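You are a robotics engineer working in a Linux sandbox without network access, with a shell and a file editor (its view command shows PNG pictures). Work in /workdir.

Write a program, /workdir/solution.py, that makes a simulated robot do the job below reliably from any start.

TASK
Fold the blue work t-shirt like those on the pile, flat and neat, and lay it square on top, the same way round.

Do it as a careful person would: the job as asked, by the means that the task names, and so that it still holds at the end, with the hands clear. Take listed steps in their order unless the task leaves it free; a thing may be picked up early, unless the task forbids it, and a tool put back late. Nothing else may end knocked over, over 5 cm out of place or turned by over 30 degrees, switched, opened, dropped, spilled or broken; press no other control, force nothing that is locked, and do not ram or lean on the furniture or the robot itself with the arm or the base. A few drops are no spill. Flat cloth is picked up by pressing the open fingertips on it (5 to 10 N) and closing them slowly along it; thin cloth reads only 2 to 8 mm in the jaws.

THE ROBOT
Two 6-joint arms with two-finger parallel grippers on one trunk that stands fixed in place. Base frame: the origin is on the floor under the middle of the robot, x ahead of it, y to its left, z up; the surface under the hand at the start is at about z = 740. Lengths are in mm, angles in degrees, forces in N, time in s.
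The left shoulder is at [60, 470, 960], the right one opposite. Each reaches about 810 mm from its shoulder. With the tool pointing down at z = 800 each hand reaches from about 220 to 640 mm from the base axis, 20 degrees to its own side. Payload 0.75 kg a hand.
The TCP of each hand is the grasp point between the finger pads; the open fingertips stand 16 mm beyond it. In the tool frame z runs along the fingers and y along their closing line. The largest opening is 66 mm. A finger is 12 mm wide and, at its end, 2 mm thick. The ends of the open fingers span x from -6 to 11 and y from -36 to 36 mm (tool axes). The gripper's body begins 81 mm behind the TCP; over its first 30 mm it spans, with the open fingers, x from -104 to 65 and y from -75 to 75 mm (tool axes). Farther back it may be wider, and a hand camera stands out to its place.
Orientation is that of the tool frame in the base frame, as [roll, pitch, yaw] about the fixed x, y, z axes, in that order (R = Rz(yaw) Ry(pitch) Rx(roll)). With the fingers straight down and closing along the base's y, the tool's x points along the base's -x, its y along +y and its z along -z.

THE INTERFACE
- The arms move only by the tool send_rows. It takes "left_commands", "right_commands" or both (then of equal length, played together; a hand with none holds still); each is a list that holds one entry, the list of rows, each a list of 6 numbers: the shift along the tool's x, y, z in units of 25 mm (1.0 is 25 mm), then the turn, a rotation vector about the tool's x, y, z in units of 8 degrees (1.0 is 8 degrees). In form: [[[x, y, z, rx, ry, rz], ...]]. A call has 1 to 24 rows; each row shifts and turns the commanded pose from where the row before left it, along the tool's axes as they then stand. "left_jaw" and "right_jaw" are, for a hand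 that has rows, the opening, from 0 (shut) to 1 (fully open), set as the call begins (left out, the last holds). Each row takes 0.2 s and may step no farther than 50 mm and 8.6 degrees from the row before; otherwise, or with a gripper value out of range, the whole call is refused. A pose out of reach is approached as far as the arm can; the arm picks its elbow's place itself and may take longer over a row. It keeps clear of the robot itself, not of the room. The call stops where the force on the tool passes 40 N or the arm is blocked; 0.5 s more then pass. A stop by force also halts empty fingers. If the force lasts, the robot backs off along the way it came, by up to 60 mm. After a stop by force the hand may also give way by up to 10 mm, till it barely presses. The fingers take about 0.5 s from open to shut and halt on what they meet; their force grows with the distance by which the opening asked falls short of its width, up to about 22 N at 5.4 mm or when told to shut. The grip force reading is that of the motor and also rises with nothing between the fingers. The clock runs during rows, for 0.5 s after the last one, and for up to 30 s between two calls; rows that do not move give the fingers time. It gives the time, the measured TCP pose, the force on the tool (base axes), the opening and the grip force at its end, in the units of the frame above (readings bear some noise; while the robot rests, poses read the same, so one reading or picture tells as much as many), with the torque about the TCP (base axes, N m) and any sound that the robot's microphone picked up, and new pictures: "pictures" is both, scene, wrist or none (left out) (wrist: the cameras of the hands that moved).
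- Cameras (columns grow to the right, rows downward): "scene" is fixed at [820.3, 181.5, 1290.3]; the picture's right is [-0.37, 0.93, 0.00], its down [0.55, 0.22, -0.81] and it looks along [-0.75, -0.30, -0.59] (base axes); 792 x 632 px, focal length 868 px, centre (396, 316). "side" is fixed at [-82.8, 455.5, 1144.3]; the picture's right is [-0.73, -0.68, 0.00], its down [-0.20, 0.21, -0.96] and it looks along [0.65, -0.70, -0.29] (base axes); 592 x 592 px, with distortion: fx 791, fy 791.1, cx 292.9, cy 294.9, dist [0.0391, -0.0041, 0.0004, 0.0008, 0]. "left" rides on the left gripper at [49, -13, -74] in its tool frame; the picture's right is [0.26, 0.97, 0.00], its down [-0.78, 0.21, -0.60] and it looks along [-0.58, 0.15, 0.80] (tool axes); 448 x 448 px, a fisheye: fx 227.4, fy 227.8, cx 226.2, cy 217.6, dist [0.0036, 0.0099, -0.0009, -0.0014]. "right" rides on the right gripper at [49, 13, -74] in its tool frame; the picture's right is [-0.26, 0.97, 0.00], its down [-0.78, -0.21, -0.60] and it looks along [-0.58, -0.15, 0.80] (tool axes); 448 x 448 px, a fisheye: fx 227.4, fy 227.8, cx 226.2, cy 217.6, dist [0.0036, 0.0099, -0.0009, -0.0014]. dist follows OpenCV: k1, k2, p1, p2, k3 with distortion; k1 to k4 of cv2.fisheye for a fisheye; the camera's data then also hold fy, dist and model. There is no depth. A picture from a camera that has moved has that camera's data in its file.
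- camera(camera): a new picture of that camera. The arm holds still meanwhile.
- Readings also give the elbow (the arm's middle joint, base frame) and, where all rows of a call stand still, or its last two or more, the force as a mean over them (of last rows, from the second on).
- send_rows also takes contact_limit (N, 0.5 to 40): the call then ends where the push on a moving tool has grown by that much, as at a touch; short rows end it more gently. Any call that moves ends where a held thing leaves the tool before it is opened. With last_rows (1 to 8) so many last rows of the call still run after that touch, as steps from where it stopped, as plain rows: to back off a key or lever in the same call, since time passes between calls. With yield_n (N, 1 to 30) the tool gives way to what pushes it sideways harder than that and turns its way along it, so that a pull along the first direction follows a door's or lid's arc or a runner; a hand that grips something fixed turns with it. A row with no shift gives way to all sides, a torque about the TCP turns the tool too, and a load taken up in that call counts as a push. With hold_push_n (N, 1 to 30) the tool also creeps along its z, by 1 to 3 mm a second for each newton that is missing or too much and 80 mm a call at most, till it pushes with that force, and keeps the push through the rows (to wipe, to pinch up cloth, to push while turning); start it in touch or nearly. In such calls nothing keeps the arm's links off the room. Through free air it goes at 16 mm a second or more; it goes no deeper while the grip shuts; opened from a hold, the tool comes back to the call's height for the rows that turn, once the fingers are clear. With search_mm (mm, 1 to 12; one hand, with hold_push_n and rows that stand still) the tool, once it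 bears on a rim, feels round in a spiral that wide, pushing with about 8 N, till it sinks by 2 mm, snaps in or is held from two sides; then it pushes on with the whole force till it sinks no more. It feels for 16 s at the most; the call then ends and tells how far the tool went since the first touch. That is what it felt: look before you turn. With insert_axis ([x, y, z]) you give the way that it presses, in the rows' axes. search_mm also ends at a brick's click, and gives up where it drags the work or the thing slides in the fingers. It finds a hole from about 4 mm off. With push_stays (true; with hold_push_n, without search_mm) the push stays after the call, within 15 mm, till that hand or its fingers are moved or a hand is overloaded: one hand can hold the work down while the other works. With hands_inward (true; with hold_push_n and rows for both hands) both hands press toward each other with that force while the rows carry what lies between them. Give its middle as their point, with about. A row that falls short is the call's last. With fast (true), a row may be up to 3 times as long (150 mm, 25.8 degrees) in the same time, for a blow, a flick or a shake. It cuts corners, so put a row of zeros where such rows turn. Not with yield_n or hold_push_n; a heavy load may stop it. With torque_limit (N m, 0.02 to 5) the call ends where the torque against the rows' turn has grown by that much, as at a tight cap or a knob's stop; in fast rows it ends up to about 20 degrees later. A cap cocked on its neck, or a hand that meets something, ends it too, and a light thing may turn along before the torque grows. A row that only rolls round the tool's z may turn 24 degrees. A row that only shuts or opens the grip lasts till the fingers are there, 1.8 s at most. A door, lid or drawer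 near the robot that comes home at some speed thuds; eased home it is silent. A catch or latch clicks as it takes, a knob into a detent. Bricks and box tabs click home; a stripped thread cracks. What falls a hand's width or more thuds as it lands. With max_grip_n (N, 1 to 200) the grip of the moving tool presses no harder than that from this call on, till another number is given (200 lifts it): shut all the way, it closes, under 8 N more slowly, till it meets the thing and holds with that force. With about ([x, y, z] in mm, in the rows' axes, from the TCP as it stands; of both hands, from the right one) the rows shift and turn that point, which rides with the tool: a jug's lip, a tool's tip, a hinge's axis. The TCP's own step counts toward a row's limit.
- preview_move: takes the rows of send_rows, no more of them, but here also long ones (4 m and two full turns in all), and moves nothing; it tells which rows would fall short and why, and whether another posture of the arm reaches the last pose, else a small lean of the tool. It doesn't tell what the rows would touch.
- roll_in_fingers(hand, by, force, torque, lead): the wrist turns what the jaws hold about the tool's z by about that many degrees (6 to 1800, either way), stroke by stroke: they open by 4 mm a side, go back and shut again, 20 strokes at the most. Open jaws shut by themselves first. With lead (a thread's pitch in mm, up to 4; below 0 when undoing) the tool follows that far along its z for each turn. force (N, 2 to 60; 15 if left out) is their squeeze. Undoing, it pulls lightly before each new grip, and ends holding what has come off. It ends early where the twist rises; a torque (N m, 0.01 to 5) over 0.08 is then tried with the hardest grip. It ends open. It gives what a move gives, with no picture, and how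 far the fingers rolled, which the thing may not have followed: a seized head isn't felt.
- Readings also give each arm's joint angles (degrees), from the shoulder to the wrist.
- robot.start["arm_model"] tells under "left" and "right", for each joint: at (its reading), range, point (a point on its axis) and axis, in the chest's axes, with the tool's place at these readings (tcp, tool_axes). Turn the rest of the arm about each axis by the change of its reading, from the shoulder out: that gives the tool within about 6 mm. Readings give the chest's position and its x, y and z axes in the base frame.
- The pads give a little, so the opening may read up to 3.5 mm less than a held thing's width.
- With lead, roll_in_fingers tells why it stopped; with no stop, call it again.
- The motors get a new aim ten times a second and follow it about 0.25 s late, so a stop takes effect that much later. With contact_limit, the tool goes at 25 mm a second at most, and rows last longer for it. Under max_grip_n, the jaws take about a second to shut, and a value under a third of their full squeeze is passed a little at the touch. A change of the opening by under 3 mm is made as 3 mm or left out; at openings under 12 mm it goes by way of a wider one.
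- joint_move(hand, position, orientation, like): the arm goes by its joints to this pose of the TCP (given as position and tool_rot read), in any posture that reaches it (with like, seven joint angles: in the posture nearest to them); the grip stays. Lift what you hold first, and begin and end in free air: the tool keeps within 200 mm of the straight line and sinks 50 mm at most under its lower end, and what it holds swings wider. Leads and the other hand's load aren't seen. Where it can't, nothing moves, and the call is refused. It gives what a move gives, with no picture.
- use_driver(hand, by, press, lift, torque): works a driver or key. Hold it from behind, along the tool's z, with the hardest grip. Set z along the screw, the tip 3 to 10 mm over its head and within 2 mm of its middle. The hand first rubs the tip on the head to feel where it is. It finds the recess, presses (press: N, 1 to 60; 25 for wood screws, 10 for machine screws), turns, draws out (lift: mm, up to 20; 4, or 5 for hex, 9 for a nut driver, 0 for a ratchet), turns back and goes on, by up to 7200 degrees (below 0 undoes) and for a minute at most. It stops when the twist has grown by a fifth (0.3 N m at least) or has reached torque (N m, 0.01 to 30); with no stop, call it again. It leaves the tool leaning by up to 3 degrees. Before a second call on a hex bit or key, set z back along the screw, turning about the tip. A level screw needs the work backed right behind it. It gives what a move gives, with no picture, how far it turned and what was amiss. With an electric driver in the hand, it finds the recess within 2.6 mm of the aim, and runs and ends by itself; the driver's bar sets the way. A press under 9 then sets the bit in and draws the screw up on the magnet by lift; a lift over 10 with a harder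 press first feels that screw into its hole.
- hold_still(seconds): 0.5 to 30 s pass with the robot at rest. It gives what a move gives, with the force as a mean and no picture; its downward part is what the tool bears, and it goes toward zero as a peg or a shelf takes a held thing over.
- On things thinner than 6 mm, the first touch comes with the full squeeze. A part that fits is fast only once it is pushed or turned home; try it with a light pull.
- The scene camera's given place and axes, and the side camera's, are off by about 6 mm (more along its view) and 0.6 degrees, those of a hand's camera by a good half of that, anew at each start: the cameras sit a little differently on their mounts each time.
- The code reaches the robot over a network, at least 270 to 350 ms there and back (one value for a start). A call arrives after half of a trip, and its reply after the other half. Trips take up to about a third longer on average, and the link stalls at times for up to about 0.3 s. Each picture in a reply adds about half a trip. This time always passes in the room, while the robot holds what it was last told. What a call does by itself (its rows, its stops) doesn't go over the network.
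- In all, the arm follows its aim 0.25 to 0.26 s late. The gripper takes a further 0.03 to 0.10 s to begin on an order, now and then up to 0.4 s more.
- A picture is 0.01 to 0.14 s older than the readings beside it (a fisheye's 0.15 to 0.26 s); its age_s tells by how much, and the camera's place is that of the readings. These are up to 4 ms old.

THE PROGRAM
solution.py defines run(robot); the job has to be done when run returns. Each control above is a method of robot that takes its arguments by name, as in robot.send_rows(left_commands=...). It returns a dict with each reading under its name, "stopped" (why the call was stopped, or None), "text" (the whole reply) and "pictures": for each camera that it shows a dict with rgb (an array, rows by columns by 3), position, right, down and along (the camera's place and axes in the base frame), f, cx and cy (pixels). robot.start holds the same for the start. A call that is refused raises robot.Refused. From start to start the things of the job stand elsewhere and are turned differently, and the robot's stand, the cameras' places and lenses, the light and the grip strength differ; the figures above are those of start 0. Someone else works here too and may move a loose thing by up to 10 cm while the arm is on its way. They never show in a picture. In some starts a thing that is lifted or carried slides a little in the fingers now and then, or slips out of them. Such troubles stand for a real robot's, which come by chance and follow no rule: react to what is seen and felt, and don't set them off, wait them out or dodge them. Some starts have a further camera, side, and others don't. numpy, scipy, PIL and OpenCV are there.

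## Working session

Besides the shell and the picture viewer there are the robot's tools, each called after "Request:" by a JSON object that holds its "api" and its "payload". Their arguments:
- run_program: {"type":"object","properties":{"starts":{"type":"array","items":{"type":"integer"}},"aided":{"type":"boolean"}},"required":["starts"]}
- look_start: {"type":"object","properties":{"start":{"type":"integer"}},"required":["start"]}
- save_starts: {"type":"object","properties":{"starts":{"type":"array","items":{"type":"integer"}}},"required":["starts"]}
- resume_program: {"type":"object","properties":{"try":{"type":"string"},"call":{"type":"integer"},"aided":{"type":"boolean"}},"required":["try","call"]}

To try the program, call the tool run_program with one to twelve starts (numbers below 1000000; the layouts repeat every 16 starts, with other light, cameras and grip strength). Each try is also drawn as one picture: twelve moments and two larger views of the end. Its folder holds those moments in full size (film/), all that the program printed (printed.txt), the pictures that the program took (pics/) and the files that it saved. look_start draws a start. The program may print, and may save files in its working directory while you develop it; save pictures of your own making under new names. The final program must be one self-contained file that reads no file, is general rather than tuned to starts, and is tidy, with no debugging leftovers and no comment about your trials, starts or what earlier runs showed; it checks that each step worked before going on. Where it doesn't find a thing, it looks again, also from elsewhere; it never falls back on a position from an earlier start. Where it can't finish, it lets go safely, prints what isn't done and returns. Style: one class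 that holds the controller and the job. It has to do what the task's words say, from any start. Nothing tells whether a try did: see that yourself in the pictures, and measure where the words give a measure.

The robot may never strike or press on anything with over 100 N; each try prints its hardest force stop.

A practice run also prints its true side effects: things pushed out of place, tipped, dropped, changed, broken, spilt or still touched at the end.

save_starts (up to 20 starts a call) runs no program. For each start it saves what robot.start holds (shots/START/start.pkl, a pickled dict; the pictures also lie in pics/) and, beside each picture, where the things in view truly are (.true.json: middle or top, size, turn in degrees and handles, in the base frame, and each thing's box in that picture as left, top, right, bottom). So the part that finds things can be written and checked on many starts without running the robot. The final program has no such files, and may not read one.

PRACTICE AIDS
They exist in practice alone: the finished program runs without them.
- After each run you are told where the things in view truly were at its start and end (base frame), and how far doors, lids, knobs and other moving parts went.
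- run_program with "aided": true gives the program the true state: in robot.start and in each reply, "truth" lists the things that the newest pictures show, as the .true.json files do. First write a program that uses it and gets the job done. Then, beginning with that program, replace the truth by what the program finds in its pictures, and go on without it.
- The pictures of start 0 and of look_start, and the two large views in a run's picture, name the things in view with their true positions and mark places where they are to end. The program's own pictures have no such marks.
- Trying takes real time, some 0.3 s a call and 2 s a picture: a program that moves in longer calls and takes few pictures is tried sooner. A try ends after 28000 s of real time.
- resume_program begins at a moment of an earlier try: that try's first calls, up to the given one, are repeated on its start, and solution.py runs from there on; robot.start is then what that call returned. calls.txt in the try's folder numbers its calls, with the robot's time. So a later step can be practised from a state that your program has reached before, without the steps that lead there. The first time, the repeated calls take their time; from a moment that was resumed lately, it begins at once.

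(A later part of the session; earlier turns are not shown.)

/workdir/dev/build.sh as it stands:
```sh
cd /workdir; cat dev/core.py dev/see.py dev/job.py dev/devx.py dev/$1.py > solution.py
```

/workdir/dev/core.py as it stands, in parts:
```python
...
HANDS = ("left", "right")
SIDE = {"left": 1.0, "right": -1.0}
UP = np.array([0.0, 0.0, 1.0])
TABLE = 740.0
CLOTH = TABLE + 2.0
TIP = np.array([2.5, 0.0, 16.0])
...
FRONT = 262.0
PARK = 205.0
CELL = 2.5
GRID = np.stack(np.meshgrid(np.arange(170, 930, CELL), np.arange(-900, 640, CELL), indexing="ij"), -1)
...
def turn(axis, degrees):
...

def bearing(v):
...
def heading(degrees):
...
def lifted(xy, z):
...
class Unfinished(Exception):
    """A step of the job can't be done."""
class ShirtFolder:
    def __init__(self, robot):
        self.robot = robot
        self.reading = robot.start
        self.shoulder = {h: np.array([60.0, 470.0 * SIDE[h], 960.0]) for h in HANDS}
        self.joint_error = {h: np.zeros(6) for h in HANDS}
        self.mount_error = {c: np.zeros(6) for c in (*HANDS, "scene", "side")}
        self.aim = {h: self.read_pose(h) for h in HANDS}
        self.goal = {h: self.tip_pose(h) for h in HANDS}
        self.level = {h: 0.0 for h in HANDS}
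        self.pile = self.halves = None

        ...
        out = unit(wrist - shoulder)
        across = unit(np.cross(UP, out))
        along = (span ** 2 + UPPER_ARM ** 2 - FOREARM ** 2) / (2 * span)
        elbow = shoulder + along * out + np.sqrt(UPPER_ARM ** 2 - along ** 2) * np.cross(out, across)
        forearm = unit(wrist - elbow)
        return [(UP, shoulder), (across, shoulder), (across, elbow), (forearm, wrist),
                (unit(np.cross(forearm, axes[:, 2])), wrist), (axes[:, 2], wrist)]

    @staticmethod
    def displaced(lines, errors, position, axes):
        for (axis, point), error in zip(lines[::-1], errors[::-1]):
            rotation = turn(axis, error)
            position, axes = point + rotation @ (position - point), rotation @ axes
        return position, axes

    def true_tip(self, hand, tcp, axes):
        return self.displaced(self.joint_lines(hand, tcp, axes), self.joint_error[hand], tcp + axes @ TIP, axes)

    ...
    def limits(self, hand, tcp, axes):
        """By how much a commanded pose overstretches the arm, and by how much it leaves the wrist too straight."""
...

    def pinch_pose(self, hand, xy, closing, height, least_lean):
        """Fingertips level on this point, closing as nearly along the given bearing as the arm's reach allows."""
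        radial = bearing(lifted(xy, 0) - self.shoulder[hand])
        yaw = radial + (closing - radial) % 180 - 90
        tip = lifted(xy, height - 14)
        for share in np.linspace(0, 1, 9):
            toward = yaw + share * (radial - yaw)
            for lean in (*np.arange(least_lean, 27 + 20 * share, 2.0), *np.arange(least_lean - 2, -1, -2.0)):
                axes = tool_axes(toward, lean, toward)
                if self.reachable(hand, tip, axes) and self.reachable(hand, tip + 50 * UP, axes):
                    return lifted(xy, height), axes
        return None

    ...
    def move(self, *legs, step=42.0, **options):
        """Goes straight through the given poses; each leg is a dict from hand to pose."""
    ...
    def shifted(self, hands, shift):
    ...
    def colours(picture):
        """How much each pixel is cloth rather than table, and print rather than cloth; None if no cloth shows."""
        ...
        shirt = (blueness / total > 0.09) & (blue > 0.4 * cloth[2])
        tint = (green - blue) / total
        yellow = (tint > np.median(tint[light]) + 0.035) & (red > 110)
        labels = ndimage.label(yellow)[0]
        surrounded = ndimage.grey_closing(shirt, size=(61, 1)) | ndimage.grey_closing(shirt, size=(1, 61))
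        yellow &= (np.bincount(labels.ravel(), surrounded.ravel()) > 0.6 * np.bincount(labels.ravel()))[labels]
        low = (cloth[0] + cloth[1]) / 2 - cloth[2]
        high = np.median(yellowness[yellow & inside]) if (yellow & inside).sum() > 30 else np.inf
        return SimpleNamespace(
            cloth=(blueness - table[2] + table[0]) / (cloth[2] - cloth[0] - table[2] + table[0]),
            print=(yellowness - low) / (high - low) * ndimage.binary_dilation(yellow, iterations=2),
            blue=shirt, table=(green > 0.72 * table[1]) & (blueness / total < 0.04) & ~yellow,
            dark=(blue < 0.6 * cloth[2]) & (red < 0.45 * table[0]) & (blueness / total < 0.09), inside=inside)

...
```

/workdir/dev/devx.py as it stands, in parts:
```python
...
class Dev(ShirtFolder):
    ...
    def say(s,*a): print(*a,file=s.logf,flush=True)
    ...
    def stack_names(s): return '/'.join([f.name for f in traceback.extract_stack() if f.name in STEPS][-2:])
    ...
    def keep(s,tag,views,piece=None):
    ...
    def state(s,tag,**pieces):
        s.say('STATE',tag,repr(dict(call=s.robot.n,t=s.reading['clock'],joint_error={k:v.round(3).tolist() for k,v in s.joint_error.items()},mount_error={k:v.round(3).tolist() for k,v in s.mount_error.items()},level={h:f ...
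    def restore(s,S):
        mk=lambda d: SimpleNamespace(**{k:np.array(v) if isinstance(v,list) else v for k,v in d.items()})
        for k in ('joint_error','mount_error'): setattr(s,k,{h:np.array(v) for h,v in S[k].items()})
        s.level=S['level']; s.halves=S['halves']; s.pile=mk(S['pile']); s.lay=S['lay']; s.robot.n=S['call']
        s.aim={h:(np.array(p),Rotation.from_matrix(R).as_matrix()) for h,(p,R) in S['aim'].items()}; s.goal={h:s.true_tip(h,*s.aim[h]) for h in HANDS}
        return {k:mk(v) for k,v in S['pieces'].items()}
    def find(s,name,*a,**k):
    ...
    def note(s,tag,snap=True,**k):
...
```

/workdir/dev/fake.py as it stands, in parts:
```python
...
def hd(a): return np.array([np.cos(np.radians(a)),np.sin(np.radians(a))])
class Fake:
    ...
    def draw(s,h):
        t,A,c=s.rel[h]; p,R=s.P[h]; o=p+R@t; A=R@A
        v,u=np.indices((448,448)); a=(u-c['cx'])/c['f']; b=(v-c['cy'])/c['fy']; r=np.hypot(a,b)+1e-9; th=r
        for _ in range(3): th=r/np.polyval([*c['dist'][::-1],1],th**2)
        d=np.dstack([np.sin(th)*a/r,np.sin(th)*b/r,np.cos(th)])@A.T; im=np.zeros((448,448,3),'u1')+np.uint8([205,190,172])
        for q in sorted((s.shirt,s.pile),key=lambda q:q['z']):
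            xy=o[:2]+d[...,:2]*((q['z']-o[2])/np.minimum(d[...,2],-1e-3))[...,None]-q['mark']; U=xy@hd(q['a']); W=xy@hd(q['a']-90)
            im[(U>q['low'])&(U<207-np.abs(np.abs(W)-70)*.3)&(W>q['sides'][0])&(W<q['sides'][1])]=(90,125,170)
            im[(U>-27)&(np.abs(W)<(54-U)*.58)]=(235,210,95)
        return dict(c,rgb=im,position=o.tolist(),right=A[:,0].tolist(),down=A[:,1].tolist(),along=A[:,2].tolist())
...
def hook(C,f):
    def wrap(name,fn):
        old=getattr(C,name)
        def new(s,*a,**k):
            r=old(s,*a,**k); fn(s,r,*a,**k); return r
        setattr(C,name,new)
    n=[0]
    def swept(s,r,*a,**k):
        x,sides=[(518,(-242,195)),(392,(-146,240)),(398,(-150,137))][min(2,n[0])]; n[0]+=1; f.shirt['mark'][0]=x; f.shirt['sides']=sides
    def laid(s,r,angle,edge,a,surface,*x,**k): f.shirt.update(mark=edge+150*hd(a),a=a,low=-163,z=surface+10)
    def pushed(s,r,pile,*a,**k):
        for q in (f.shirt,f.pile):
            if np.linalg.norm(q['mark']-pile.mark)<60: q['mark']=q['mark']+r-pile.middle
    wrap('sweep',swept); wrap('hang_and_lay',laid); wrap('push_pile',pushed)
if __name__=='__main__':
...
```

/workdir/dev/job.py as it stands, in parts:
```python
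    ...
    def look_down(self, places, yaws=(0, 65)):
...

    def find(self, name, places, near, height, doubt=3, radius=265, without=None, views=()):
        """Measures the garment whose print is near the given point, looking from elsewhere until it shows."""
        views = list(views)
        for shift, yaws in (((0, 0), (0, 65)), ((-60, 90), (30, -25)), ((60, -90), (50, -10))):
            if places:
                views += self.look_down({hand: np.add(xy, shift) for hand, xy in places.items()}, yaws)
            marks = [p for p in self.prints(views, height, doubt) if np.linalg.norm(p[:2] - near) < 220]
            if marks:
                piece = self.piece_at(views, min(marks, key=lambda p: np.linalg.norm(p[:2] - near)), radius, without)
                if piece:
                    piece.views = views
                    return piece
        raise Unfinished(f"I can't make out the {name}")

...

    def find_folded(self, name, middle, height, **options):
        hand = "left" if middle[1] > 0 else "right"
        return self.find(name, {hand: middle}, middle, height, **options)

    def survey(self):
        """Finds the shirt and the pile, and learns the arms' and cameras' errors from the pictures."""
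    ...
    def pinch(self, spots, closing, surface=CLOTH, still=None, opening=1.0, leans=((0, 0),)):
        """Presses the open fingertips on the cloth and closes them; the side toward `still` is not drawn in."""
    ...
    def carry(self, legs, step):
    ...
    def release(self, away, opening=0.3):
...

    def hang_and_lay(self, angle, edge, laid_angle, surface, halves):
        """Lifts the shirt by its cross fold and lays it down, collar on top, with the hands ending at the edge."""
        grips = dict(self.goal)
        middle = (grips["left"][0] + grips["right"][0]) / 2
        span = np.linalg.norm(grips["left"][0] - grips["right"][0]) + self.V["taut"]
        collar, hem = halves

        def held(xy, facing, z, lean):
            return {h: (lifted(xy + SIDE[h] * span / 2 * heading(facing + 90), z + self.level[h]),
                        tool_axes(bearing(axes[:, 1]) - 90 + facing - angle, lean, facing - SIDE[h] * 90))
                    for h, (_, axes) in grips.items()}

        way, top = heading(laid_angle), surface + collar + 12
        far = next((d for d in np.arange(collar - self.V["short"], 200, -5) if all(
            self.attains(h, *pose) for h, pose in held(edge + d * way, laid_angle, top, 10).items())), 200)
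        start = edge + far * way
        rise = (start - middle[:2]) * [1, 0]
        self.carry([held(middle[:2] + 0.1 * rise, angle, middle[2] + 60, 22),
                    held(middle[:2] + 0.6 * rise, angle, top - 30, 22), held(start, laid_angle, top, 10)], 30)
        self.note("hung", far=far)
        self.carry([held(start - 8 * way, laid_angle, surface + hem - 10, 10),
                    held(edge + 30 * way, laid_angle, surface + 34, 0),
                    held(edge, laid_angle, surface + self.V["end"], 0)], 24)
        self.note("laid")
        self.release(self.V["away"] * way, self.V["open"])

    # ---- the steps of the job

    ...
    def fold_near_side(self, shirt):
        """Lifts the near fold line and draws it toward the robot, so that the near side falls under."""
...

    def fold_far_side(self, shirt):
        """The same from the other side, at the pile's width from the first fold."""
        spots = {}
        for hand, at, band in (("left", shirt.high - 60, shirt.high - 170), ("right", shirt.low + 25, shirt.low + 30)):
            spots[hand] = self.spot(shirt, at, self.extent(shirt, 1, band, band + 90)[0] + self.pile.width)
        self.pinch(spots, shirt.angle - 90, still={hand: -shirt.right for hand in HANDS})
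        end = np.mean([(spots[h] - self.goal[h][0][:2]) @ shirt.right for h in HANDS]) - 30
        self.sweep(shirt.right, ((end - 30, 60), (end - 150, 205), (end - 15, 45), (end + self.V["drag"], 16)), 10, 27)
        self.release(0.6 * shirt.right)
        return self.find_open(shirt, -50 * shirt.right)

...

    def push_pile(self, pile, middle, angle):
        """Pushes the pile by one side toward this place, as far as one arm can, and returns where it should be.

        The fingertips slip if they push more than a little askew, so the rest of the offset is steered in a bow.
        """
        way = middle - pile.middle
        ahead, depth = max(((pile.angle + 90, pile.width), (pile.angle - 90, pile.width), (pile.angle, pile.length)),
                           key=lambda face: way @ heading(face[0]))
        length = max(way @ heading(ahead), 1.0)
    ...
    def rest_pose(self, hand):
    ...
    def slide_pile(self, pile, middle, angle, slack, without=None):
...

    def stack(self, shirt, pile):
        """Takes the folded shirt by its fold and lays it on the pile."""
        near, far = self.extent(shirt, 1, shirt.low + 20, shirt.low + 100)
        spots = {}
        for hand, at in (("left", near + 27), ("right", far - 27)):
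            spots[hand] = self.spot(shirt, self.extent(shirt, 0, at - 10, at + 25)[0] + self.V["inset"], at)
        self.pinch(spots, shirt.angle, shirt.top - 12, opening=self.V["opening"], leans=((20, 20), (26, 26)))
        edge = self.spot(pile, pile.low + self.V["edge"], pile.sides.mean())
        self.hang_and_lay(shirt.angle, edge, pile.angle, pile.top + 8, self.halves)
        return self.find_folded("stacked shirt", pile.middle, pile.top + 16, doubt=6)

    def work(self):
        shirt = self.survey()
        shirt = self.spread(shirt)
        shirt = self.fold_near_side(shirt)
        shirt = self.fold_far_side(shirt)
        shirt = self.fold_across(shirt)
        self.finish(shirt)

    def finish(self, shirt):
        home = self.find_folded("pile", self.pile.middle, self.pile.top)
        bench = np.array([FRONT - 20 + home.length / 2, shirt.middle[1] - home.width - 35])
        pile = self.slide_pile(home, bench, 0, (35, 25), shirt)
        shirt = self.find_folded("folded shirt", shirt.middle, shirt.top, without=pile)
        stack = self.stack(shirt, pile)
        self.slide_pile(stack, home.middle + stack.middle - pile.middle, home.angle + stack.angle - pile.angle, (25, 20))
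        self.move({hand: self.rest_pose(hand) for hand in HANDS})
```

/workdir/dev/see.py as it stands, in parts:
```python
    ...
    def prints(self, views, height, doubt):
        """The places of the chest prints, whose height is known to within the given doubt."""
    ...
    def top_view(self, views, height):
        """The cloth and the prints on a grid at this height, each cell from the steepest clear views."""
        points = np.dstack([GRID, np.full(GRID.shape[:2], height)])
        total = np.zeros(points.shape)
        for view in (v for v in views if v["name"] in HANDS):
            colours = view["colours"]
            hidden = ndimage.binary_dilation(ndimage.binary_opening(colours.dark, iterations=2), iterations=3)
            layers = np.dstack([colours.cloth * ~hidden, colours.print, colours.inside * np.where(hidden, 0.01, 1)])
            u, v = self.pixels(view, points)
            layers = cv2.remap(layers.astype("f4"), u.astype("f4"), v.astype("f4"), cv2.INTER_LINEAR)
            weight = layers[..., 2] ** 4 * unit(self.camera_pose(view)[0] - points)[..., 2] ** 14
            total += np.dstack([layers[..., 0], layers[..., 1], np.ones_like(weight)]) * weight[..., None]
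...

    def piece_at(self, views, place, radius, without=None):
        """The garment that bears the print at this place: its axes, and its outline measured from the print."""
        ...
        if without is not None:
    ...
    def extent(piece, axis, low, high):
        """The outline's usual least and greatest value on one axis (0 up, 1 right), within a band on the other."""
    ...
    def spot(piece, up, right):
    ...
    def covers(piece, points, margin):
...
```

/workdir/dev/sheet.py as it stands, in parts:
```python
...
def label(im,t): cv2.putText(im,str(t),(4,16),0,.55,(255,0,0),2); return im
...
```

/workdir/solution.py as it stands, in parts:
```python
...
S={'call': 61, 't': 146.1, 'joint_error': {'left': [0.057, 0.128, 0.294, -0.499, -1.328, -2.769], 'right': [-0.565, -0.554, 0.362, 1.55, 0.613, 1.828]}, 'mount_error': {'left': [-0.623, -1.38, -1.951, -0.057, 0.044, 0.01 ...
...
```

View /workdir/tmp/o.jpg

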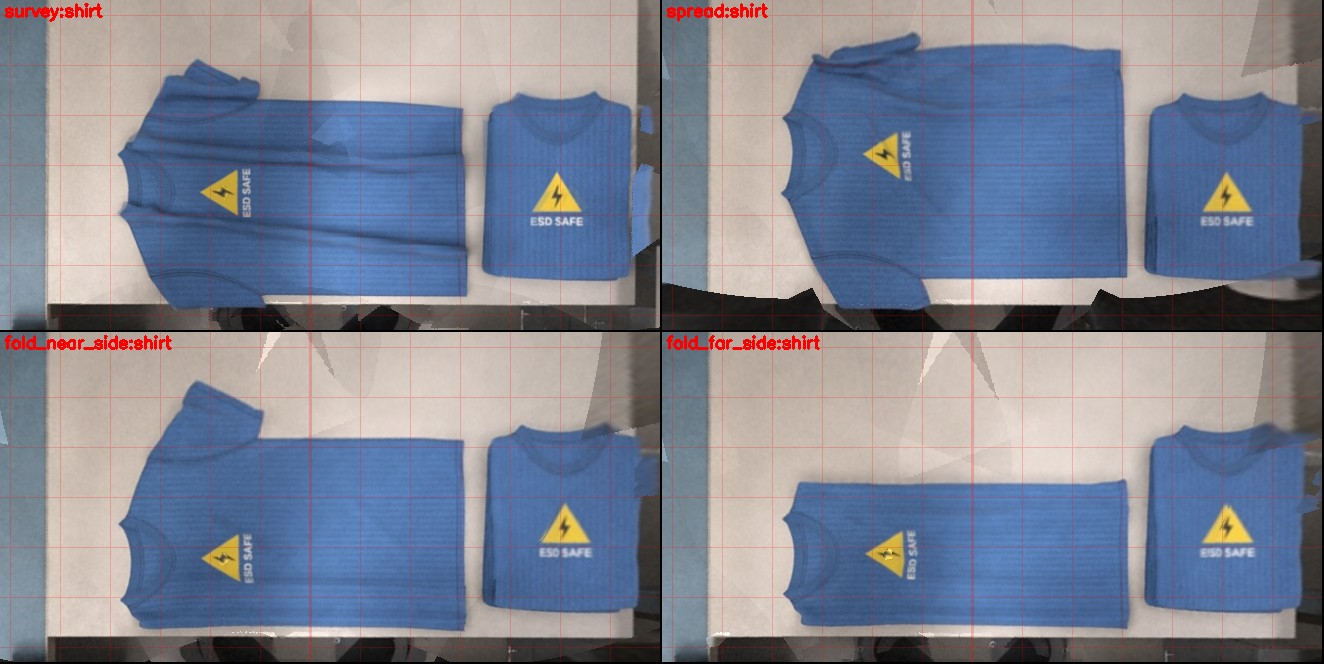

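```bash
cd /workdir; cp dev/job.py dev/job_old.py; cp dev/see.py dev/see_old.py; cp dev/core.py dev/core_old.py
python3 - <<'E'
import re
s=open('dev/core.py').read()
s=s.replace('''        return SimpleNamespace(
            cloth=(blueness - table[2] + table[0]) / (cloth[2] - cloth[0] - table[2] + table[0]),
''','''        vivid = ndimage.binary_dilation(-tint > 0.55 * np.median(-tint[sure]))
        return SimpleNamespace(
            cloth=(blueness - table[2] + table[0]) / (cloth[2] - cloth[0] - table[2] + table[0]), vivid=vivid,
''')
s=s.replace('''    def pinch_pose(''','''    def pitched(self, hand, tip, axes, toward):
        """This pose with the tool leant toward the given bearing, no more than the arm's reach asks for."""
        options = [turn(lifted(heading(toward - 90), 0), lean) @ axes for lean in range(0, 78, 3)]
        return tip, min(options, key=lambda a: max(self.limits(hand, tip - a @ TIP, a)[0], -12))

    def pinch_pose(''')
s=s.replace("self.pile = self.halves = None","self.pile = None")
open('dev/core.py','w').write(s)
s=open('dev/see.py').read()
s=s.replace("colours.cloth * ~hidden,","colours.cloth * colours.vivid * ~hidden,")
a=s.index("    def piece_at"); b=s.index("    @staticmethod\n    def extent")
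s=s[:a]+'''    def piece_at(self, views, place, radius, without=None, facing=None):
        """The garment at this place: its axes, and its outline measured from there.

        The collar's side is told from the print, or, for a shirt that lies face down, given roughly by `facing`.
        """
        cloth, yellow = self.top_view(views, (place[2] + max(CLOTH, place[2] - 16)) / 2)
        distance = np.linalg.norm(GRID - place[:2], axis=-1)
        yellow = ndimage.binary_fill_holes(yellow & (distance < 90))
        if facing is None:
            cloth |= distance < 90
        cloth = ndimage.binary_fill_holes(cloth) & (distance < radius)
        if without is not None:
            cloth &= ~self.covers(without, GRID, 8)
        labels = ndimage.label(ndimage.binary_opening(cloth, iterations=3))[0]
        mask = (labels == labels.flat[np.argmin(distance)]) & (labels > 0)
        mask = ndimage.binary_dilation(mask, iterations=3) & cloth
        if (yellow.sum() > 100) != (facing is None) or mask.sum() * CELL ** 2 < 50000:
            return None
        rim = GRID[mask & ~ndimage.binary_erosion(mask)]

        def straightness(angle):
            spread = [rim @ heading(angle + quarter) for quarter in (0, 90)]
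            counts = [np.bincount(((s - s.min()) * 2).astype(int)).astype(float) for s in spread]
            return sum(np.sum(ndimage.gaussian_filter1d(c, 5, mode="constant") ** 2) for c in counts)

        angle = max(np.arange(0, 90, 2.0), key=straightness)
        angle = max(angle + np.arange(-2, 2.1, 0.2), key=straightness)
        quarters = angle + np.arange(-180, 180, 90)
        chest = place[:2] - GRID[mask].mean(0) if facing is None else 100 * heading(facing)
        if np.linalg.norm(chest) > 80:
            angle = max(quarters, key=lambda a: chest @ heading(a))
        else:
            triangle = GRID[yellow] @ [1, 1j]
            points_to = np.angle(np.sum((triangle - triangle.mean()) ** 3))
            angle = max(quarters, key=lambda a: np.cos(points_to - 3 * np.radians(a)))
        piece = SimpleNamespace(mark=place[:2], top=place[2], angle=angle, up=heading(angle), right=heading(angle - 90))
        piece.cells = (GRID[mask] - piece.mark) @ np.array([piece.up, piece.right]).T
        piece.low, piece.high = self.extent(piece, 0, -100, 100)[0], np.percentile(piece.cells[:, 0], 99.97) + 2
        piece.sides = self.extent(piece, 1, piece.low + 30, piece.high - 70)
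        piece.length, piece.width = piece.high - piece.low, np.ptp(piece.sides)
        piece.middle = self.spot(piece, (piece.low + piece.high) / 2, piece.sides.mean())
        return piece

'''+s[b:]
open('dev/see.py','w').write(s)

s=open('dev/job.py').read()
a=s.index("    def find(self"); b=s.index("    def find_folded")
s=s[:a]+'''    def find(self, name, places, near, height, doubt=3, radius=265, without=None, views=(), facing=None):
        """Measures the garment near the given point, looking from elsewhere until it shows."""
        views = list(views)
        for shift, yaws in (((0, 0), (0, 65)), ((-60, 90), (30, -25)), ((60, -90), (50, -10))):
            if places:
                views += self.look_down({hand: np.add(xy, shift) for hand, xy in places.items()}, yaws)
            marks = self.prints(views, height, doubt) if facing is None else [lifted(near, height)]
            marks = [p for p in marks if np.linalg.norm(p[:2] - near) < 220]
            if marks:
                piece = self.piece_at(views, min(marks, key=lambda p: np.linalg.norm(p[:2] - near)), radius, without, facing)
                if piece:
                    piece.views = views
                    return piece
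        raise Unfinished(f"I can't make out the {name}")

    def find_open(self, shirt, shift):
        """Measures the shirt while it lies face up at its full length."""
        middle = shirt.middle + shift
        places = {hand: middle + SIDE[hand] * 215 * shirt.up for hand in HANDS}
        return self.find("shirt", places, shirt.mark + shift, CLOTH + 4, radius=620, without=self.pile)

    def find_turned(self, middle, apart, height):
        """Measures the shirt while it lies face down, with its collar to the left."""
        places = {hand: middle + [50, SIDE[hand] * apart] for hand in HANDS}
        return self.find("turned shirt", places, middle, height, radius=620, without=self.pile, facing=90)

'''+s[b:]
a=s.index("    def hang_and_lay"); b=s.index("    # ---- the steps")
s=s[:a]+'''    def hang_and_lay(self, package, spots, hang, edge, angle, surface):
        """Lifts the package by its collar end and lays it face up, its fold on the given edge, its collar outward."""
        grips = dict(self.goal)
        middle = (spots["left"] + spots["right"]) / 2
        across = bearing(spots["left"] - spots["right"])
        span = np.linalg.norm(spots["left"] - spots["right"]) + self.V["taut"]
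        swing, way = (angle + 90 - across + 180) % 360 - 180, heading(angle)

        def held(xy, share, z):
            line = across + share * swing
            return {h: self.pitched(h, lifted(xy + SIDE[h] * span / 2 * heading(line), z + self.level[h]),
                                    turn(UP, share * swing) @ axes, line - 90 if share else 0)
                    for h, (_, axes) in grips.items()}

        top = surface + hang + self.V["clear"]
        below = middle - 0.45 * hang * package.up
        start = edge - self.V["before"] * way
        self.carry([held(middle, 0, CLOTH + 50), held(below, 0, top), held((below + start) / 2, 0.5, top),
                    held(start, 1, top)], 30)
        self.note("hung")
        self.carry([held(start + 45 * way, 1, top - 60), held(edge + (hang - 40) * way, 1, surface + 50),
                    held(edge + hang * way, 1, surface + self.V["end"])], 24)
        self.note("laid")
        self.release(self.V["away"] * way, self.V["open"])

'''+s[b:]
a=s.index("    def fold_far_side"); b=s.index("    def push_pile")
s=s[:a]+'''    def turn_over(self, shirt):
        """Hangs the shirt by its far fold line and lays it face down, which leaves that side folded in on top."""
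        line = self.pile.width / 2 + self.V["line"]
        spots = {"left": self.spot(shirt, shirt.high - 60, line), "right": self.spot(shirt, shirt.low + 25, line)}
        self.pinch(spots, shirt.angle - 90)
        grips = dict(self.goal)
        ends = {"right": HEM + 25 - 9, "left": HEM + shirt.length - 60 + 9}

        def held(x, z, share):
            return {h: self.pitched(h, np.array([x, tip[1] + share * (ends[h] - tip[1]), z + self.level[h]]), axes, 0)
                    for h, (tip, axes) in grips.items()}

        x = spots["left"][0]
        lift = [held(x - 20, 820, 0), held(x - 20, 1050, 0.2), held(560, self.V["top"], 1)]
        for leg in lift[:2]:
            for h in HANDS:
                leg[h][0][1] += 8 * SIDE[h]
        self.carry(lift, 32)
        self.note("hung")
        self.carry([held(*self.V["out"], 1)], 22)
        self.note("out")
        self.carry([held(FRONT + 250, 965, 1), held(FRONT + 45, 780, 1), held(FRONT + self.V["stop"], CLOTH + 16, 1)], 26)
        self.note("laid")
        self.release((-0.3, 0))
        return self.find_turned(np.array([FRONT + self.pile.width / 2, HEM + shirt.length / 2]), 215, CLOTH + 4)

    def fold_second_side(self, shirt):
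        """Takes the far side by its hem corner and its sleeve, and lays it over at the pile's width."""
        cuff = shirt.cells[np.argmax(shirt.cells @ [0.4, 1])]
        corner = self.extent(shirt, 1, shirt.low + 10, shirt.low + 70)[1]
        points = {"left": cuff - [12, 30], "right": np.array([shirt.low + 25, corner - 20])}
        self.pinch({h: self.spot(shirt, *p) for h, p in points.items()}, shirt.angle - 90, opening=self.V["edge_open"],
                   still={hand: -shirt.right for hand in HANDS})
        legs = [{}, {}, {}]
        for hand, band in (("left", shirt.high - 200), ("right", shirt.low + 40)):
            line = self.extent(shirt, 1, band, band + 120)[0] + self.pile.width
            tip, axes = self.goal[hand]
            up, reach = (tip[:2] - shirt.mark) @ shirt.up, (tip[:2] - shirt.mark) @ shirt.right - line
            end = line - reach + self.V["over"]
            for leg, (right, high) in zip(legs, ((line + 0.6 * reach, 0.5 * reach), (line - 0.2 * reach, 0.75 * reach), (end, 16))):
                leg[hand] = lifted(self.spot(shirt, up + SIDE[hand] * 4, right), CLOTH + self.level[hand] + high), axes
        self.carry(legs, 22)
        self.note("laid")
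        self.release(-0.6 * shirt.right)
        return self.find_turned(shirt.mark, 215, CLOTH + 6)

    def fold_hem(self, strip):
        """Lifts the hem, which draws the shirt in, and lays it just short of the shoulders."""
        near, far = self.extent(strip, 1, strip.low + 15, strip.low + 85)
        spots = {hand: self.spot(strip, self.extent(strip, 0, at - 15, at + 15)[0] + 20, at)
                 for hand, at in (("left", near + 27), ("right", far - 27))}
        self.pinch(spots, strip.angle, CLOTH + 2, opening=self.V["edge_open"], leans=((0, 16),))
        grips = dict(self.goal)

        def held(along, high):
            return {h: (lifted(spots[h] + along * strip.up - SIDE[h] * 4 * strip.right, CLOTH + self.level[h] + high), axes)
                    for h, (_, axes) in grips.items()}

        travel, rise = self.V["travel"], self.V["rise"]
        self.carry([held(0, 60), held(0, rise)], 30)
        self.note("hung")
        self.carry([held(travel - 130, 150)], 26)
        self.move(self.shifted(HANDS, 0), pictures="wrist")
        self.keep("mid", self.views())
        self.carry([held(travel - 20, 45), held(travel, 22)], 22)
        self.note("laid")
        self.release(-0.2 * strip.up)
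        return self.find_turned((spots["left"] + spots["right"]) / 2 + (travel - 110) * strip.up, 110, CLOTH + 12)

    def take_collar_end(self, package, sign):
        """Pinches all plies at both shoulders; returns the two points and the length that will hang from them."""
        at = package.high - self.V["inset"]
        low, high = self.extent(package, 1, at - 40, at + 10)
        sides = {"left": high - 27, "right": low + 27} if sign > 0 else {"left": low + 27, "right": high - 27}
        spots = {hand: self.spot(package, at, right) for hand, right in sides.items()}
        self.pinch(spots, package.angle, CLOTH + 6, opening=self.V["opening"], still={hand: -package.up for hand in HANDS},
                   leans=self.V["leans"][sign < 0])
        return spots, at - package.low - 33 * self.V["opening"]

    def set_aside(self, package):
        """Turns the package face up and sets it down on the left, the same way round as the pile."""
        spots, hang = self.take_collar_end(package, 1)
        edge = np.array([self.V["park_x"], self.V["park"]])
        self.hang_and_lay(package, spots, hang, edge, 0, CLOTH + 8)
        return self.find_folded("folded shirt", edge + [160, 0], TABLE + 16, without=self.pile)

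'''+s[b:]
a=s.index("    def stack(")
s=s[:a]+'''    def stack(self, shirt, pile):
        """Takes the folded shirt by its collar end and lays it on the pile."""
        spots, hang = self.take_collar_end(shirt, -1)
        edge = self.spot(pile, (pile.low + pile.high - shirt.length) / 2 + self.V["edge"], pile.sides.mean())
        self.hang_and_lay(shirt, spots, hang, edge, pile.angle, pile.top + 14)
        return self.find_folded("stacked shirt", pile.middle, pile.top + 16, doubt=6)

    def work(self):
        shirt = self.survey()
        shirt = self.spread(shirt)
        shirt = self.fold_near_side(shirt)
        self.fold(shirt)

    def fold(self, shirt):
        shirt = self.turn_over(shirt)
        shirt = self.fold_second_side(shirt)
        shirt = self.fold_hem(shirt)
        shirt = self.set_aside(shirt)
        if self.V["all"]:
            self.finish(shirt)

    def finish(self, shirt):
        home = self.find_folded("pile", self.pile.middle, self.pile.top)
        bench = np.array([FRONT - 20 + home.length / 2, shirt.middle[1] - home.width - 22])
        pile = self.slide_pile(home, bench, 0, (35, 18), shirt)
        shirt = self.find_folded("folded shirt", shirt.middle, shirt.top, without=pile)
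        stack = self.stack(shirt, pile)
        self.slide_pile(stack, home.middle + stack.middle - pile.middle, home.angle + stack.angle - pile.angle, (25, 20))
        self.move({hand: self.rest_pose(hand) for hand in HANDS})
'''
open('dev/job.py','w').write(s)
s=open('dev/core.py').read()
s=s.replace("PARK = 205.0","HEM = -212.0")
open('dev/core.py','w').write(s)
s=open('dev/devx.py').read()
s=s.replace("halves=s.halves and [float(x) for x in s.halves],","").replace(" s.halves=S['halves'];","")
a=s.index("STEPS=(")
s=s[:a]+'''STEPS=('survey','spread','fold_near_side','turn_over','fold_second_side','fold_hem','set_aside','push_pile','slide_pile','stack','finish','pinch','release','sweep','hang_and_lay','look')
BASE=dict(taut=8,end=10,away=.3,open=.4,near=9,touch=6,plean=18,pstep=16,inset=55,opening=.8,edge=0,line=3,top=1255,out=(710,1150),stop=8,edge_open=.7,over=8,
  travel=285,rise=390,clear=25,before=10,park_x=240,park=150,leans=(((0,0),),((20,0),)),all=False)
'''
open('dev/devx.py','w').write(s)
s=open('dev/fake.py').read()
a=s.index("    def laid("); b=s.index("    def pushed")
s=s[:a]+'''    def laid(s,r,package,spots,hang,edge,a,surface): f.shirt.update(mark=edge+155*hd(a),a=a,low=-155,z=surface+8,sides=(-141,141),down=False)
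    def released(s,r,*a,**k):
        who=s.stack_names()
        if 'turn_over' in who: f.shirt.update(mark=np.array([397,267.]),sides=(-141,243),down=True,sleeve=True)
        if 'second' in who: f.shirt.update(sides=(-141,141),sleeve=False)
        if 'fold_hem' in who: f.shirt.update(mark=np.array([397,-25.]),low=-152)
'''+s[b:]
s=s.replace("wrap('sweep',swept);","wrap('sweep',swept); wrap('release',released);")
s=s.replace("            im[(U>-27)","            if q.get('sleeve'): im[(W>0)&(W<315)&(U>-60)&(U<79+(315-W)*.6)&(U<190)]=(90,125,170)\n            if not q.get('down'): im[(U>-27)")
s=s.replace("(392,(-146,240))","(380,(-140,240))")
open('dev/fake.py','w').write(s)
E
cat > dev/e9.py <<'E'
def run(robot):
    d=Dev(robot); d.V=dict(BASE,all=True)
    try: d.work()
    except Unfinished as e: print('NOT DONE',e)
E
sh dev/build.sh e9; python3 dev/fake.py 13; grep -av "^STATE\|^survey\|^spread\|^fold_near\|look \|^cal\|^TRUTH" tmp/f/log.txt | sed 's/ F=.*//' | awk '!/pinch/ || NR%6<2' | cut -c1-170 | head -120
```

```text
calls 111 clock 269
FOUND survey:pile mark=[ 414.9 -436.9] top=774.0 ang=-0.6 low=-156 high=211 sides=[-143.2  144.3] L=367 W=288 mid=[ 442.1 -437.7] cpu=0.9
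FOUND survey:shirt mark=[446.8 220.9] top=742.0 ang=90.4 low=-480 high=206 sides=[-206.7  183.4] L=685 W=390 mid=[436.1  83.8] cpu=0.6
NOTE lean {'lean': (0, 0)}
FOUND spread:shirt mark=[517.4 220.9] top=743.9 ang=90.4 low=-480 high=204 sides=[-242.3  192.7] L=684 W=435 mid=[493.6  83. ] cpu=0.6
NOTE lean {'lean': (0, 0)}
FOUND fold_near_side:shirt mark=[379.8 220.8] top=743.7 ang=89.6 low=-480 high=206 sides=[-138.6  240.1] L=685 W=379 mid=[429.6  83.5] cpu=0.6
NOTE lean {'lean': (0, 0)}
turn_over/pinch          #31 t=64.2 l tip=[527.5 365.5 730. ] err=[-0. -0. -0.] lean=0
turn_over/pinch          #31 t=64.2 r tip=[ 523.4 -234.8  730. ] err=[-0. -0. -0.] lean=0
turn_over                #33 t=70.1 l tip=[ 560.   422.3 1247. ] err=[ 0.  0. -0.] lean=42
turn_over                #33 t=70.1 r tip=[ 560. -196. 1247.] err=[-0. -0. -0.] lean=63
NOTE hung {}
turn_over                #35 t=72.8 l tip=[ 710.   422.3 1142. ] err=[ 0.  0. -0.] lean=54
turn_over                #35 t=72.8 r tip=[ 710. -196. 1142.] err=[-0. -0. -0.] lean=75
NOTE out {}
turn_over                #37 t=78.4 l tip=[270.  422.3 750. ] err=[-0. -0. -0.] lean=0
turn_over                #37 t=78.4 r tip=[ 270. -196.  750.] err=[-0. -0.  0.] lean=0
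NOTE laid {}
turn_over/release        #39 t=79.5 l tip=[270.  422.3 750. ] err=[-0. -0. -0.] lean=0
turn_over/release        #39 t=79.5 r tip=[ 270. -196.  750.] err=[-0. -0.  0.] lean=0
turn_over/release        #40 t=81.1 l tip=[258.  422.3 820. ] err=[-0. -0.  0.] lean=0
turn_over/release        #40 t=81.1 r tip=[ 258. -196.  820.] err=[-0. -0.  0.] lean=0
FOUND turn_over:turned shirt mark=[405.8 130.6] top=746.0 ang=90.4 low=-344 high=341 sides=[-149.7  232.8] L=685 W=383 mid=[447.3 129.5] cpu=0.4
NOTE lean {'lean': (0, 0)}
fold_second_side/pinch   #44 t=90.2 l tip=[680.1 332.8 817.5] err=[-0. -0. -0.] lean=24
fold_second_side/pinch   #46 t=93.0 r tip=[ 618.9 -186.7  733.5] err=[-0. -0. -0.] lean=24
fold_second_side/pinch   #47 t=94.2 l tip=[673.3 332.7 733.5] err=[-0. -0. -0.] lean=24
fold_second_side/pinch   #49 t=96.7 r tip=[ 596.  -186.8  733.5] err=[-0. -0. -0.] lean=24
fold_second_side/pinch   #50 t=97.8 l tip=[659.9 332.6 733.5] err=[-0. -0. -0.] lean=24
fold_second_side         #51 t=101.6 l tip=[435.7 335.1 750. ] err=[-0. -0.  0.] lean=24
fold_second_side         #51 t=101.6 r tip=[ 500.7 -191.5  750. ] err=[-0. -0. -0.] lean=24
NOTE laid {}
fold_second_side/release #53 t=102.6 l tip=[435.7 335.1 750. ] err=[-0. -0.  0.] lean=24
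fold_second_side/release #53 t=102.6 r tip=[ 500.7 -191.5  750. ] err=[-0. -0. -0.] lean=24
fold_second_side/release #54 t=104.3 l tip=[411.7 334.9 820. ] err=[-0. -0.  0.] lean=24
fold_second_side/release #54 t=104.3 r tip=[ 476.7 -191.7  820. ] err=[-0. -0. -0.] lean=24
FOUND fold_second_side:turned shirt mark=[405.8 130.6] top=748.0 ang=89.6 low=-342 high=341 sides=[-149.4  130.6] L=683 W=280 mid=[396.4 129.9] cpu=0.5
NOTE lean {'lean': (0, 16)}
fold_hem/pinch           #58 t=114.2 l tip=[ 283.  -191.3  821.2] err=[-0. -0.  0.] lean=38
fold_hem/pinch           #58 t=114.2 r tip=[ 509.1 -191.3  818.3] err=[-0. -0. -0.] lean=16
fold_hem/pinch           #61 t=118.2 l tip=[ 283.  -191.3  737.2] err=[-0. -0.  0.] lean=38
fold_hem/pinch           #61 t=118.2 r tip=[ 509.1 -191.3  734.3] err=[-0. -0. -0.] lean=16
fold_hem                 #62 t=121.6 l tip=[ 279.  -191.3 1124. ] err=[-0.  0.  0.] lean=60
fold_hem                 #62 t=121.6 r tip=[ 513.1 -191.3 1124. ] err=[-0. -0. -0.] lean=23
NOTE hung {}
fold_hem                 #64 t=124.7 l tip=[280.1 -36.3 884. ] err=[-0. -0.  0.] lean=38
fold_hem                 #64 t=124.7 r tip=[514.1 -36.3 884. ] err=[-0. -0. -0.] lean=20
fold_hem                 #65 t=125.7 l tip=[280.1 -36.3 884. ] err=[-0. -0.  0.] lean=38
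fold_hem                 #65 t=125.7 r tip=[514.1 -36.3 884. ] err=[-0. -0. -0.] lean=20
fold_hem                 #66 t=128.4 l tip=[281.   93.7 756. ] err=[-0. -0.  0.] lean=23
fold_hem                 #66 t=128.4 r tip=[515.   93.7 756. ] err=[-0. -0.  0.] lean=47
NOTE laid {}
fold_hem/release         #68 t=129.4 l tip=[281.   93.7 756. ] err=[-0. -0.  0.] lean=23
fold_hem/release         #68 t=129.4 r tip=[515.   93.7 756. ] err=[-0. -0.  0.] lean=47
fold_hem/release         #69 t=131.1 l tip=[281.   85.7 826. ] err=[-0. -0.  0.] lean=31
fold_hem/release         #69 t=131.1 r tip=[515.   85.7 826. ] err=[-0. -0.  0.] lean=42
FOUND fold_hem:turned shirt mark=[397.3 -16.3] top=754.0 ang=90.8 low=-160 high=197 sides=[-140.9  138.1] L=357 W=279 mid=[395.6   2.4] cpu=0.5
NOTE lean {'lean': (0, 0)}
set_aside/pinch          #73 t=141.1 l tip=[507.8 127.6 820. ] err=[-0. -0.  0.] lean=0
set_aside/pinch          #73 t=141.1 r tip=[283.  124.5 823.7] err=[-0. -0.  0.] lean=26
set_aside/pinch          #76 t=145.0 l tip=[507.9 118.8 736. ] err=[-0. -0.  0.] lean=0
set_aside/pinch          #76 t=145.0 r tip=[283.1 116.1 739.7] err=[-0.  0.  0.] lean=26
set_aside/pinch          #79 t=148.6 l tip=[508.2 101.2 736. ] err=[-0. -0.  0.] lean=0
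set_aside/pinch          #79 t=148.6 r tip=[283.4  99.3 739.7] err=[-0. -0.  0.] lean=26
set_aside/hang_and_lay   #81 t=156.1 l tip=[ 230.   266.4 1043. ] err=[-0.  0.  0.] lean=0
set_aside/hang_and_lay   #81 t=156.1 r tip=[ 230.    33.6 1043. ] err=[-0. -0.  0.] lean=26
NOTE hung {}
set_aside/hang_and_lay   #83 t=160.7 l tip=[515.9 266.4 752. ] err=[-0. -0. -0.] lean=0
set_aside/hang_and_lay   #83 t=160.7 r tip=[515.9  33.6 752. ] err=[-0. -0.  0.] lean=31
NOTE laid {}
hang_and_lay/release     #85 t=161.8 l tip=[515.9 266.4 752. ] err=[-0. -0. -0.] lean=0
hang_and_lay/release     #85 t=161.8 r tip=[515.9  33.6 752. ] err=[-0. -0.  0.] lean=31
hang_and_lay/release     #86 t=163.4 l tip=[527.9 266.4 822. ] err=[-0. -0. -0.] lean=0
hang_and_lay/release     #86 t=163.4 r tip=[528.   33.6 822. ] err=[-0. -0.  0.] lean=31
FOUND set_aside:folded shirt mark=[395.  149.8] top=756.0 ang=-0.8 low=-156 high=211 sides=[-143.3  143.5] L=367 W=287 mid=[422.4 149.3] cpu=0.4
FOUND finish:pile mark=[ 414.9 -436.9] top=774.0 ang=-0.6 low=-158 high=210 sides=[-145.7  144.3] L=369 W=290 mid=[ 440.9 -436.5] cpu=0.4
slide_pile/push_pile     #91 t=182.1 r tip=[ 447.8 -615.6  855. ] err=[-0. -0. -0.] lean=18
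slide_pile/push_pile     #91 t=182.1 l tip=[ 380.  380. 1080.] err=[-0.  0. -0.] lean=0
slide_pile/push_pile     #92 t=183.7 r tip=[ 447.8 -615.6  745. ] err=[-0. -0. -0.] lean=18
slide_pile/push_pile     #93 t=188.8 r tip=[ 435.1 -313.7  745. ] err=[-0. -0. -0.] lean=18
slide_pile/push_pile     #94 t=190.8 r tip=[ 435.1 -358.7  855. ] err=[-0. -0. -0.] lean=18
NOTE pushed {'hand': 'right', 'last': (18, 19), 'slip': np.float64(3.344252826706767), 'bow': np.float64(0.0), 'expect': array([ 426.3, -162.7]), 'facing': np.float64(90.
FOUND finish/slide_pile:pile mark=[ 400.3 -163.2] top=774.0 ang=0.6 low=-157 high=211 sides=[-146.8  145.2] L=368 W=292 mid=[ 427.5 -162. ] cpu=0.4
FOUND finish:folded shirt mark=[394.9 149.7] top=756.0 ang=-0.4 low=-156 high=212 sides=[-143.5  143.4] L=368 W=287 mid=[422.5 149.6] cpu=0.4
NOTE lean {'lean': (20, 0)}
stack/pinch              #101 t=205.1 r tip=[550.7  33.1 825.2] err=[-0. -0. -0.] lean=38
stack/pinch              #102 t=206.3 l tip=[552.3 265.4 768.9] err=[-0. -0. -0.] lean=20
stack/pinch              #104 t=209.0 r tip=[543.3  33.2 741.2] err=[-0. -0. -0.] lean=38
stack/pinch              #105 t=210.3 l tip=[534.7 265.5 738.9] err=[-0. -0. -0.] lean=20
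stack/pinch              #107 t=212.6 r tip=[528.5  33.3 741.2] err=[-0. -0. -0.] lean=38
stack/hang_and_lay       #109 t=219.9 l tip=[ 232.3  -44.  1091.5] err=[-0.  0.  0.] lean=22
stack/hang_and_lay       #109 t=219.9 r tip=[ 234.8 -284.2 1091.5] err=[-0. -0.  0.] lean=38
NOTE hung {}
stack/hang_and_lay       #111 t=224.7 l tip=[528.8 -40.9 790. ] err=[-0. -0.  0.] lean=36
stack/hang_and_lay       #111 t=224.7 r tip=[ 531.3 -281.1  790. ] err=[-0. -0. -0.] lean=38
NOTE laid {}
hang_and_lay/release     #113 t=225.8 l tip=[528.8 -40.9 790. ] err=[-0. -0.  0.] lean=36
hang_and_lay/release     #113 t=225.8 r tip=[ 531.3 -281.1  790. ] err=[-0. -0. -0.] lean=38
hang_and_lay/release     #114 t=227.4 l tip=[540.8 -40.7 860. ] err=[-0. -0.  0.] lean=36
hang_and_lay/release     #114 t=227.4 r tip=[ 543.3 -281.   860. ] err=[-0. -0. -0.] lean=38
FOUND finish/stack:stacked shirt mark=[ 398.9 -161.8] top=790.4 ang=1.0 low=-159 high=214 sides=[-146.1  144.7] L=374 W=291 mid=[ 426.4 -160.6] cpu=0.4
slide_pile/push_pile     #117 t=235.2 l tip=[417.   18.6 855. ] err=[-0. -0.  0.] lean=18
slide_pile/push_pile     #117 t=235.2 r tip=[ 380. -380. 1080.] err=[-0. -0. -0.] lean=0
slide_pile/push_pile     #118 t=236.8 l tip=[417.   18.6 745. ] err=[-0. -0.  0.] lean=18
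slide_pile/push_pile     #119 t=239.1 l tip=[421.6 -70.3 745. ] err=[-0. -0.  0.] lean=21
slide_pile/push_pile     #120 t=241.1 l tip=[421.1 -25.3 855. ] err=[-0. -0.  0.] lean=18
NOTE pushed {'hand': 'left', 'last': (4, 19), 'slip': np.float64(2.393980985306707), 'bow': np.float64(0.0), 'expect': array([ 429.9, -221.6]), 'facing': np.float64(-89.2
FOUND finish/slide_pile:pile mark=[ 402.2 -222.8] top=790.4 ang=0.6 low=-159 high=213 sides=[-145.4  144.8] L=372 W=290 mid=[ 429.1 -222.2] cpu=0.3
slide_pile/push_pile     #124 t=251.1 r tip=[420.1 -43.2 855. ] err=[-0. -0. -0.] lean=13
slide_pile/push_pile     #124 t=251.1 l tip=[ 380.  380. 1080.] err=[-0.  0. -0.] lean=0
slide_pile/push_pile     #125 t=252.7 r tip=[420.1 -43.2 745. ] err=[-0. -0. -0.] lean=14
slide_pile/push_pile     #126 t=257.0 r tip=[ 433.3 -283.9  745. ] err=[-0. -0. -0.] lean=18
slide_pile/push_pile     #127 t=259.0 r tip=[ 433.4 -238.9  855. ] err=[-0. -0. -0.] lean=18
NOTE pushed {'hand': 'right', 'last': (14, 15), 'slip': np.float64(2.6866242106939926), 'bow': np.float64(0.0), 'expect': array([ 439.8, -435. ]), 'facing': np.float64(-9
FOUND finish/slide_pile:pile mark=[ 412.9 -435.9] top=790.5 ang=1.4 low=-160 high=213 sides=[-145.3  145.1] L=373 W=290 mid=[ 439.6 -435.2] cpu=0.3
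finish                   #131 t=268.8 l tip=[ 380.  380. 1080.] err=[-0.  0. -0.] lean=0
finish                   #131 t=268.8 r tip=[ 380. -380. 1080.] err=[-0. -0. -0.] lean=0
```

```bash
cd /workdir; cat > dev/e9.py <<'E'
def run(robot):
    d=Dev(robot); d.V=dict(BASE)
    d.V.update({4:dict(rise=360,opening=.65,inset=50),8:dict(),13:dict(rise=420,edge_open=1.,opening=1.),12:dict(edge_open=.5,out=(700,1170))}.get(d.lay,{})); d.say('V',d.V)
    try: d.work()
    except Unfinished as e: print('NOT DONE',e)
E
sh dev/build.sh e9
```

```text
(no output)
```

Request:
{"api": "run_program", "payload": {"starts": [4,8,13,12], "aided": true}}

```text
start 4: the program ran to its end; ended at 146 s after 69 calls; force stops 0; side effects: none; picture: runs/014_start4/film.png
truly, at the start (base frame, mm): blue work t-shirt middle [438.0, 6.0, 744.0], its own corners (two of the hem, then the upper outer ends) [[238.0, -364.0, 742.0], [605.0, -352.0, 742.0], [695.0, 200.0, 742.0], [211.0, 178.0, 658.0]], the middle of its top edge [445.0, 316.0, 742.0], 78% lying open; folded blue t-shirt middle [513.0, -540.0, 769.0], turned -90.0 degrees; folded blue t-shirt middle [507.0, -534.0, 750.0], turned -93.0 degrees
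truly, at the end (base frame, mm): blue work t-shirt middle [400.0, 149.0, 748.0], its own corners (two of the hem, then the upper outer ends) [[470.0, -208.0, 754.0], [336.0, -209.0, 753.0], [446.0, 333.0, 751.0], [475.0, 323.0, 741.0]], the middle of its top edge [383.0, 452.0, 742.0], 55% lying open
NOT DONE the shirt lies out of reach

start 8: the program ran to its end; ended at 222 s after 107 calls; force stops 0; side effects: none; picture: runs/014_start8/film.png
truly, at the start (base frame, mm): blue work t-shirt middle [438.0, 56.0, 744.0], its own corners (two of the hem, then the upper outer ends) [[238.0, -314.0, 742.0], [605.0, -302.0, 742.0], [695.0, 250.0, 742.0], [211.0, 228.0, 658.0]], the middle of its top edge [445.0, 366.0, 742.0], 78% lying open; folded blue t-shirt middle [461.0, -492.0, 769.0], turned -90.0 degrees; folded blue t-shirt middle [455.0, -486.0, 750.0], turned -92.0 degrees
truly, at the end (base frame, mm): blue work t-shirt middle [411.0, 105.0, 759.0], its own corners (two of the hem, then the upper outer ends) [[466.0, 63.0, 742.0], [348.0, 56.0, 757.0], [430.0, 139.0, 758.0], [447.0, 374.0, 747.0]], the middle of its top edge [496.0, 121.0, 767.0], 29% lying open

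start 13: the program ran to its end; ended at 179 s after 86 calls; force stops 0; side effects: none; picture: runs/014_start13/film.png
truly, at the start (base frame, mm): blue work t-shirt middle [438.0, 106.0, 744.0], its own corners (two of the hem, then the upper outer ends) [[238.0, -264.0, 742.0], [605.0, -251.0, 742.0], [694.0, 300.0, 742.0], [211.0, 278.0, 658.0]], the middle of its top edge [445.0, 416.0, 742.0], 78% lying open
truly, at the end (base frame, mm): blue work t-shirt middle [413.0, 13.0, 752.0], its own corners (two of the hem, then the upper outer ends) [[529.0, 44.0, 765.0], [331.0, 88.0, 797.0], [461.0, 39.0, 745.0], [521.0, 48.0, 741.0]], the middle of its top edge [392.0, 177.0, 742.0], 33% lying open
NOT DONE the shirt lies out of reach

start 12: the program ran to its end; ended at 140 s after 67 calls; force stops 0; side effects: none; picture: runs/014_start12/film.png
truly, at the start (base frame, mm): blue work t-shirt middle [438.0, 56.0, 744.0], its own corners (two of the hem, then the upper outer ends) [[238.0, -314.0, 742.0], [605.0, -302.0, 742.0], [695.0, 250.0, 742.0], [211.0, 228.0, 658.0]], the middle of its top edge [445.0, 366.0, 742.0], 78% lying open; folded blue t-shirt middle [551.0, -494.0, 769.0], turned -88.0 degrees; folded blue t-shirt middle [545.0, -489.0, 750.0], turned -90.0 degrees
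truly, at the end (base frame, mm): blue work t-shirt middle [401.0, 156.0, 747.0], its own corners (two of the hem, then the upper outer ends) [[459.0, -195.0, 759.0], [340.0, -203.0, 750.0], [455.0, 339.0, 746.0], [515.0, 331.0, 741.0]], the middle of its top edge [389.0, 463.0, 742.0], 57% lying open
NOT DONE the shirt lies out of reach
```

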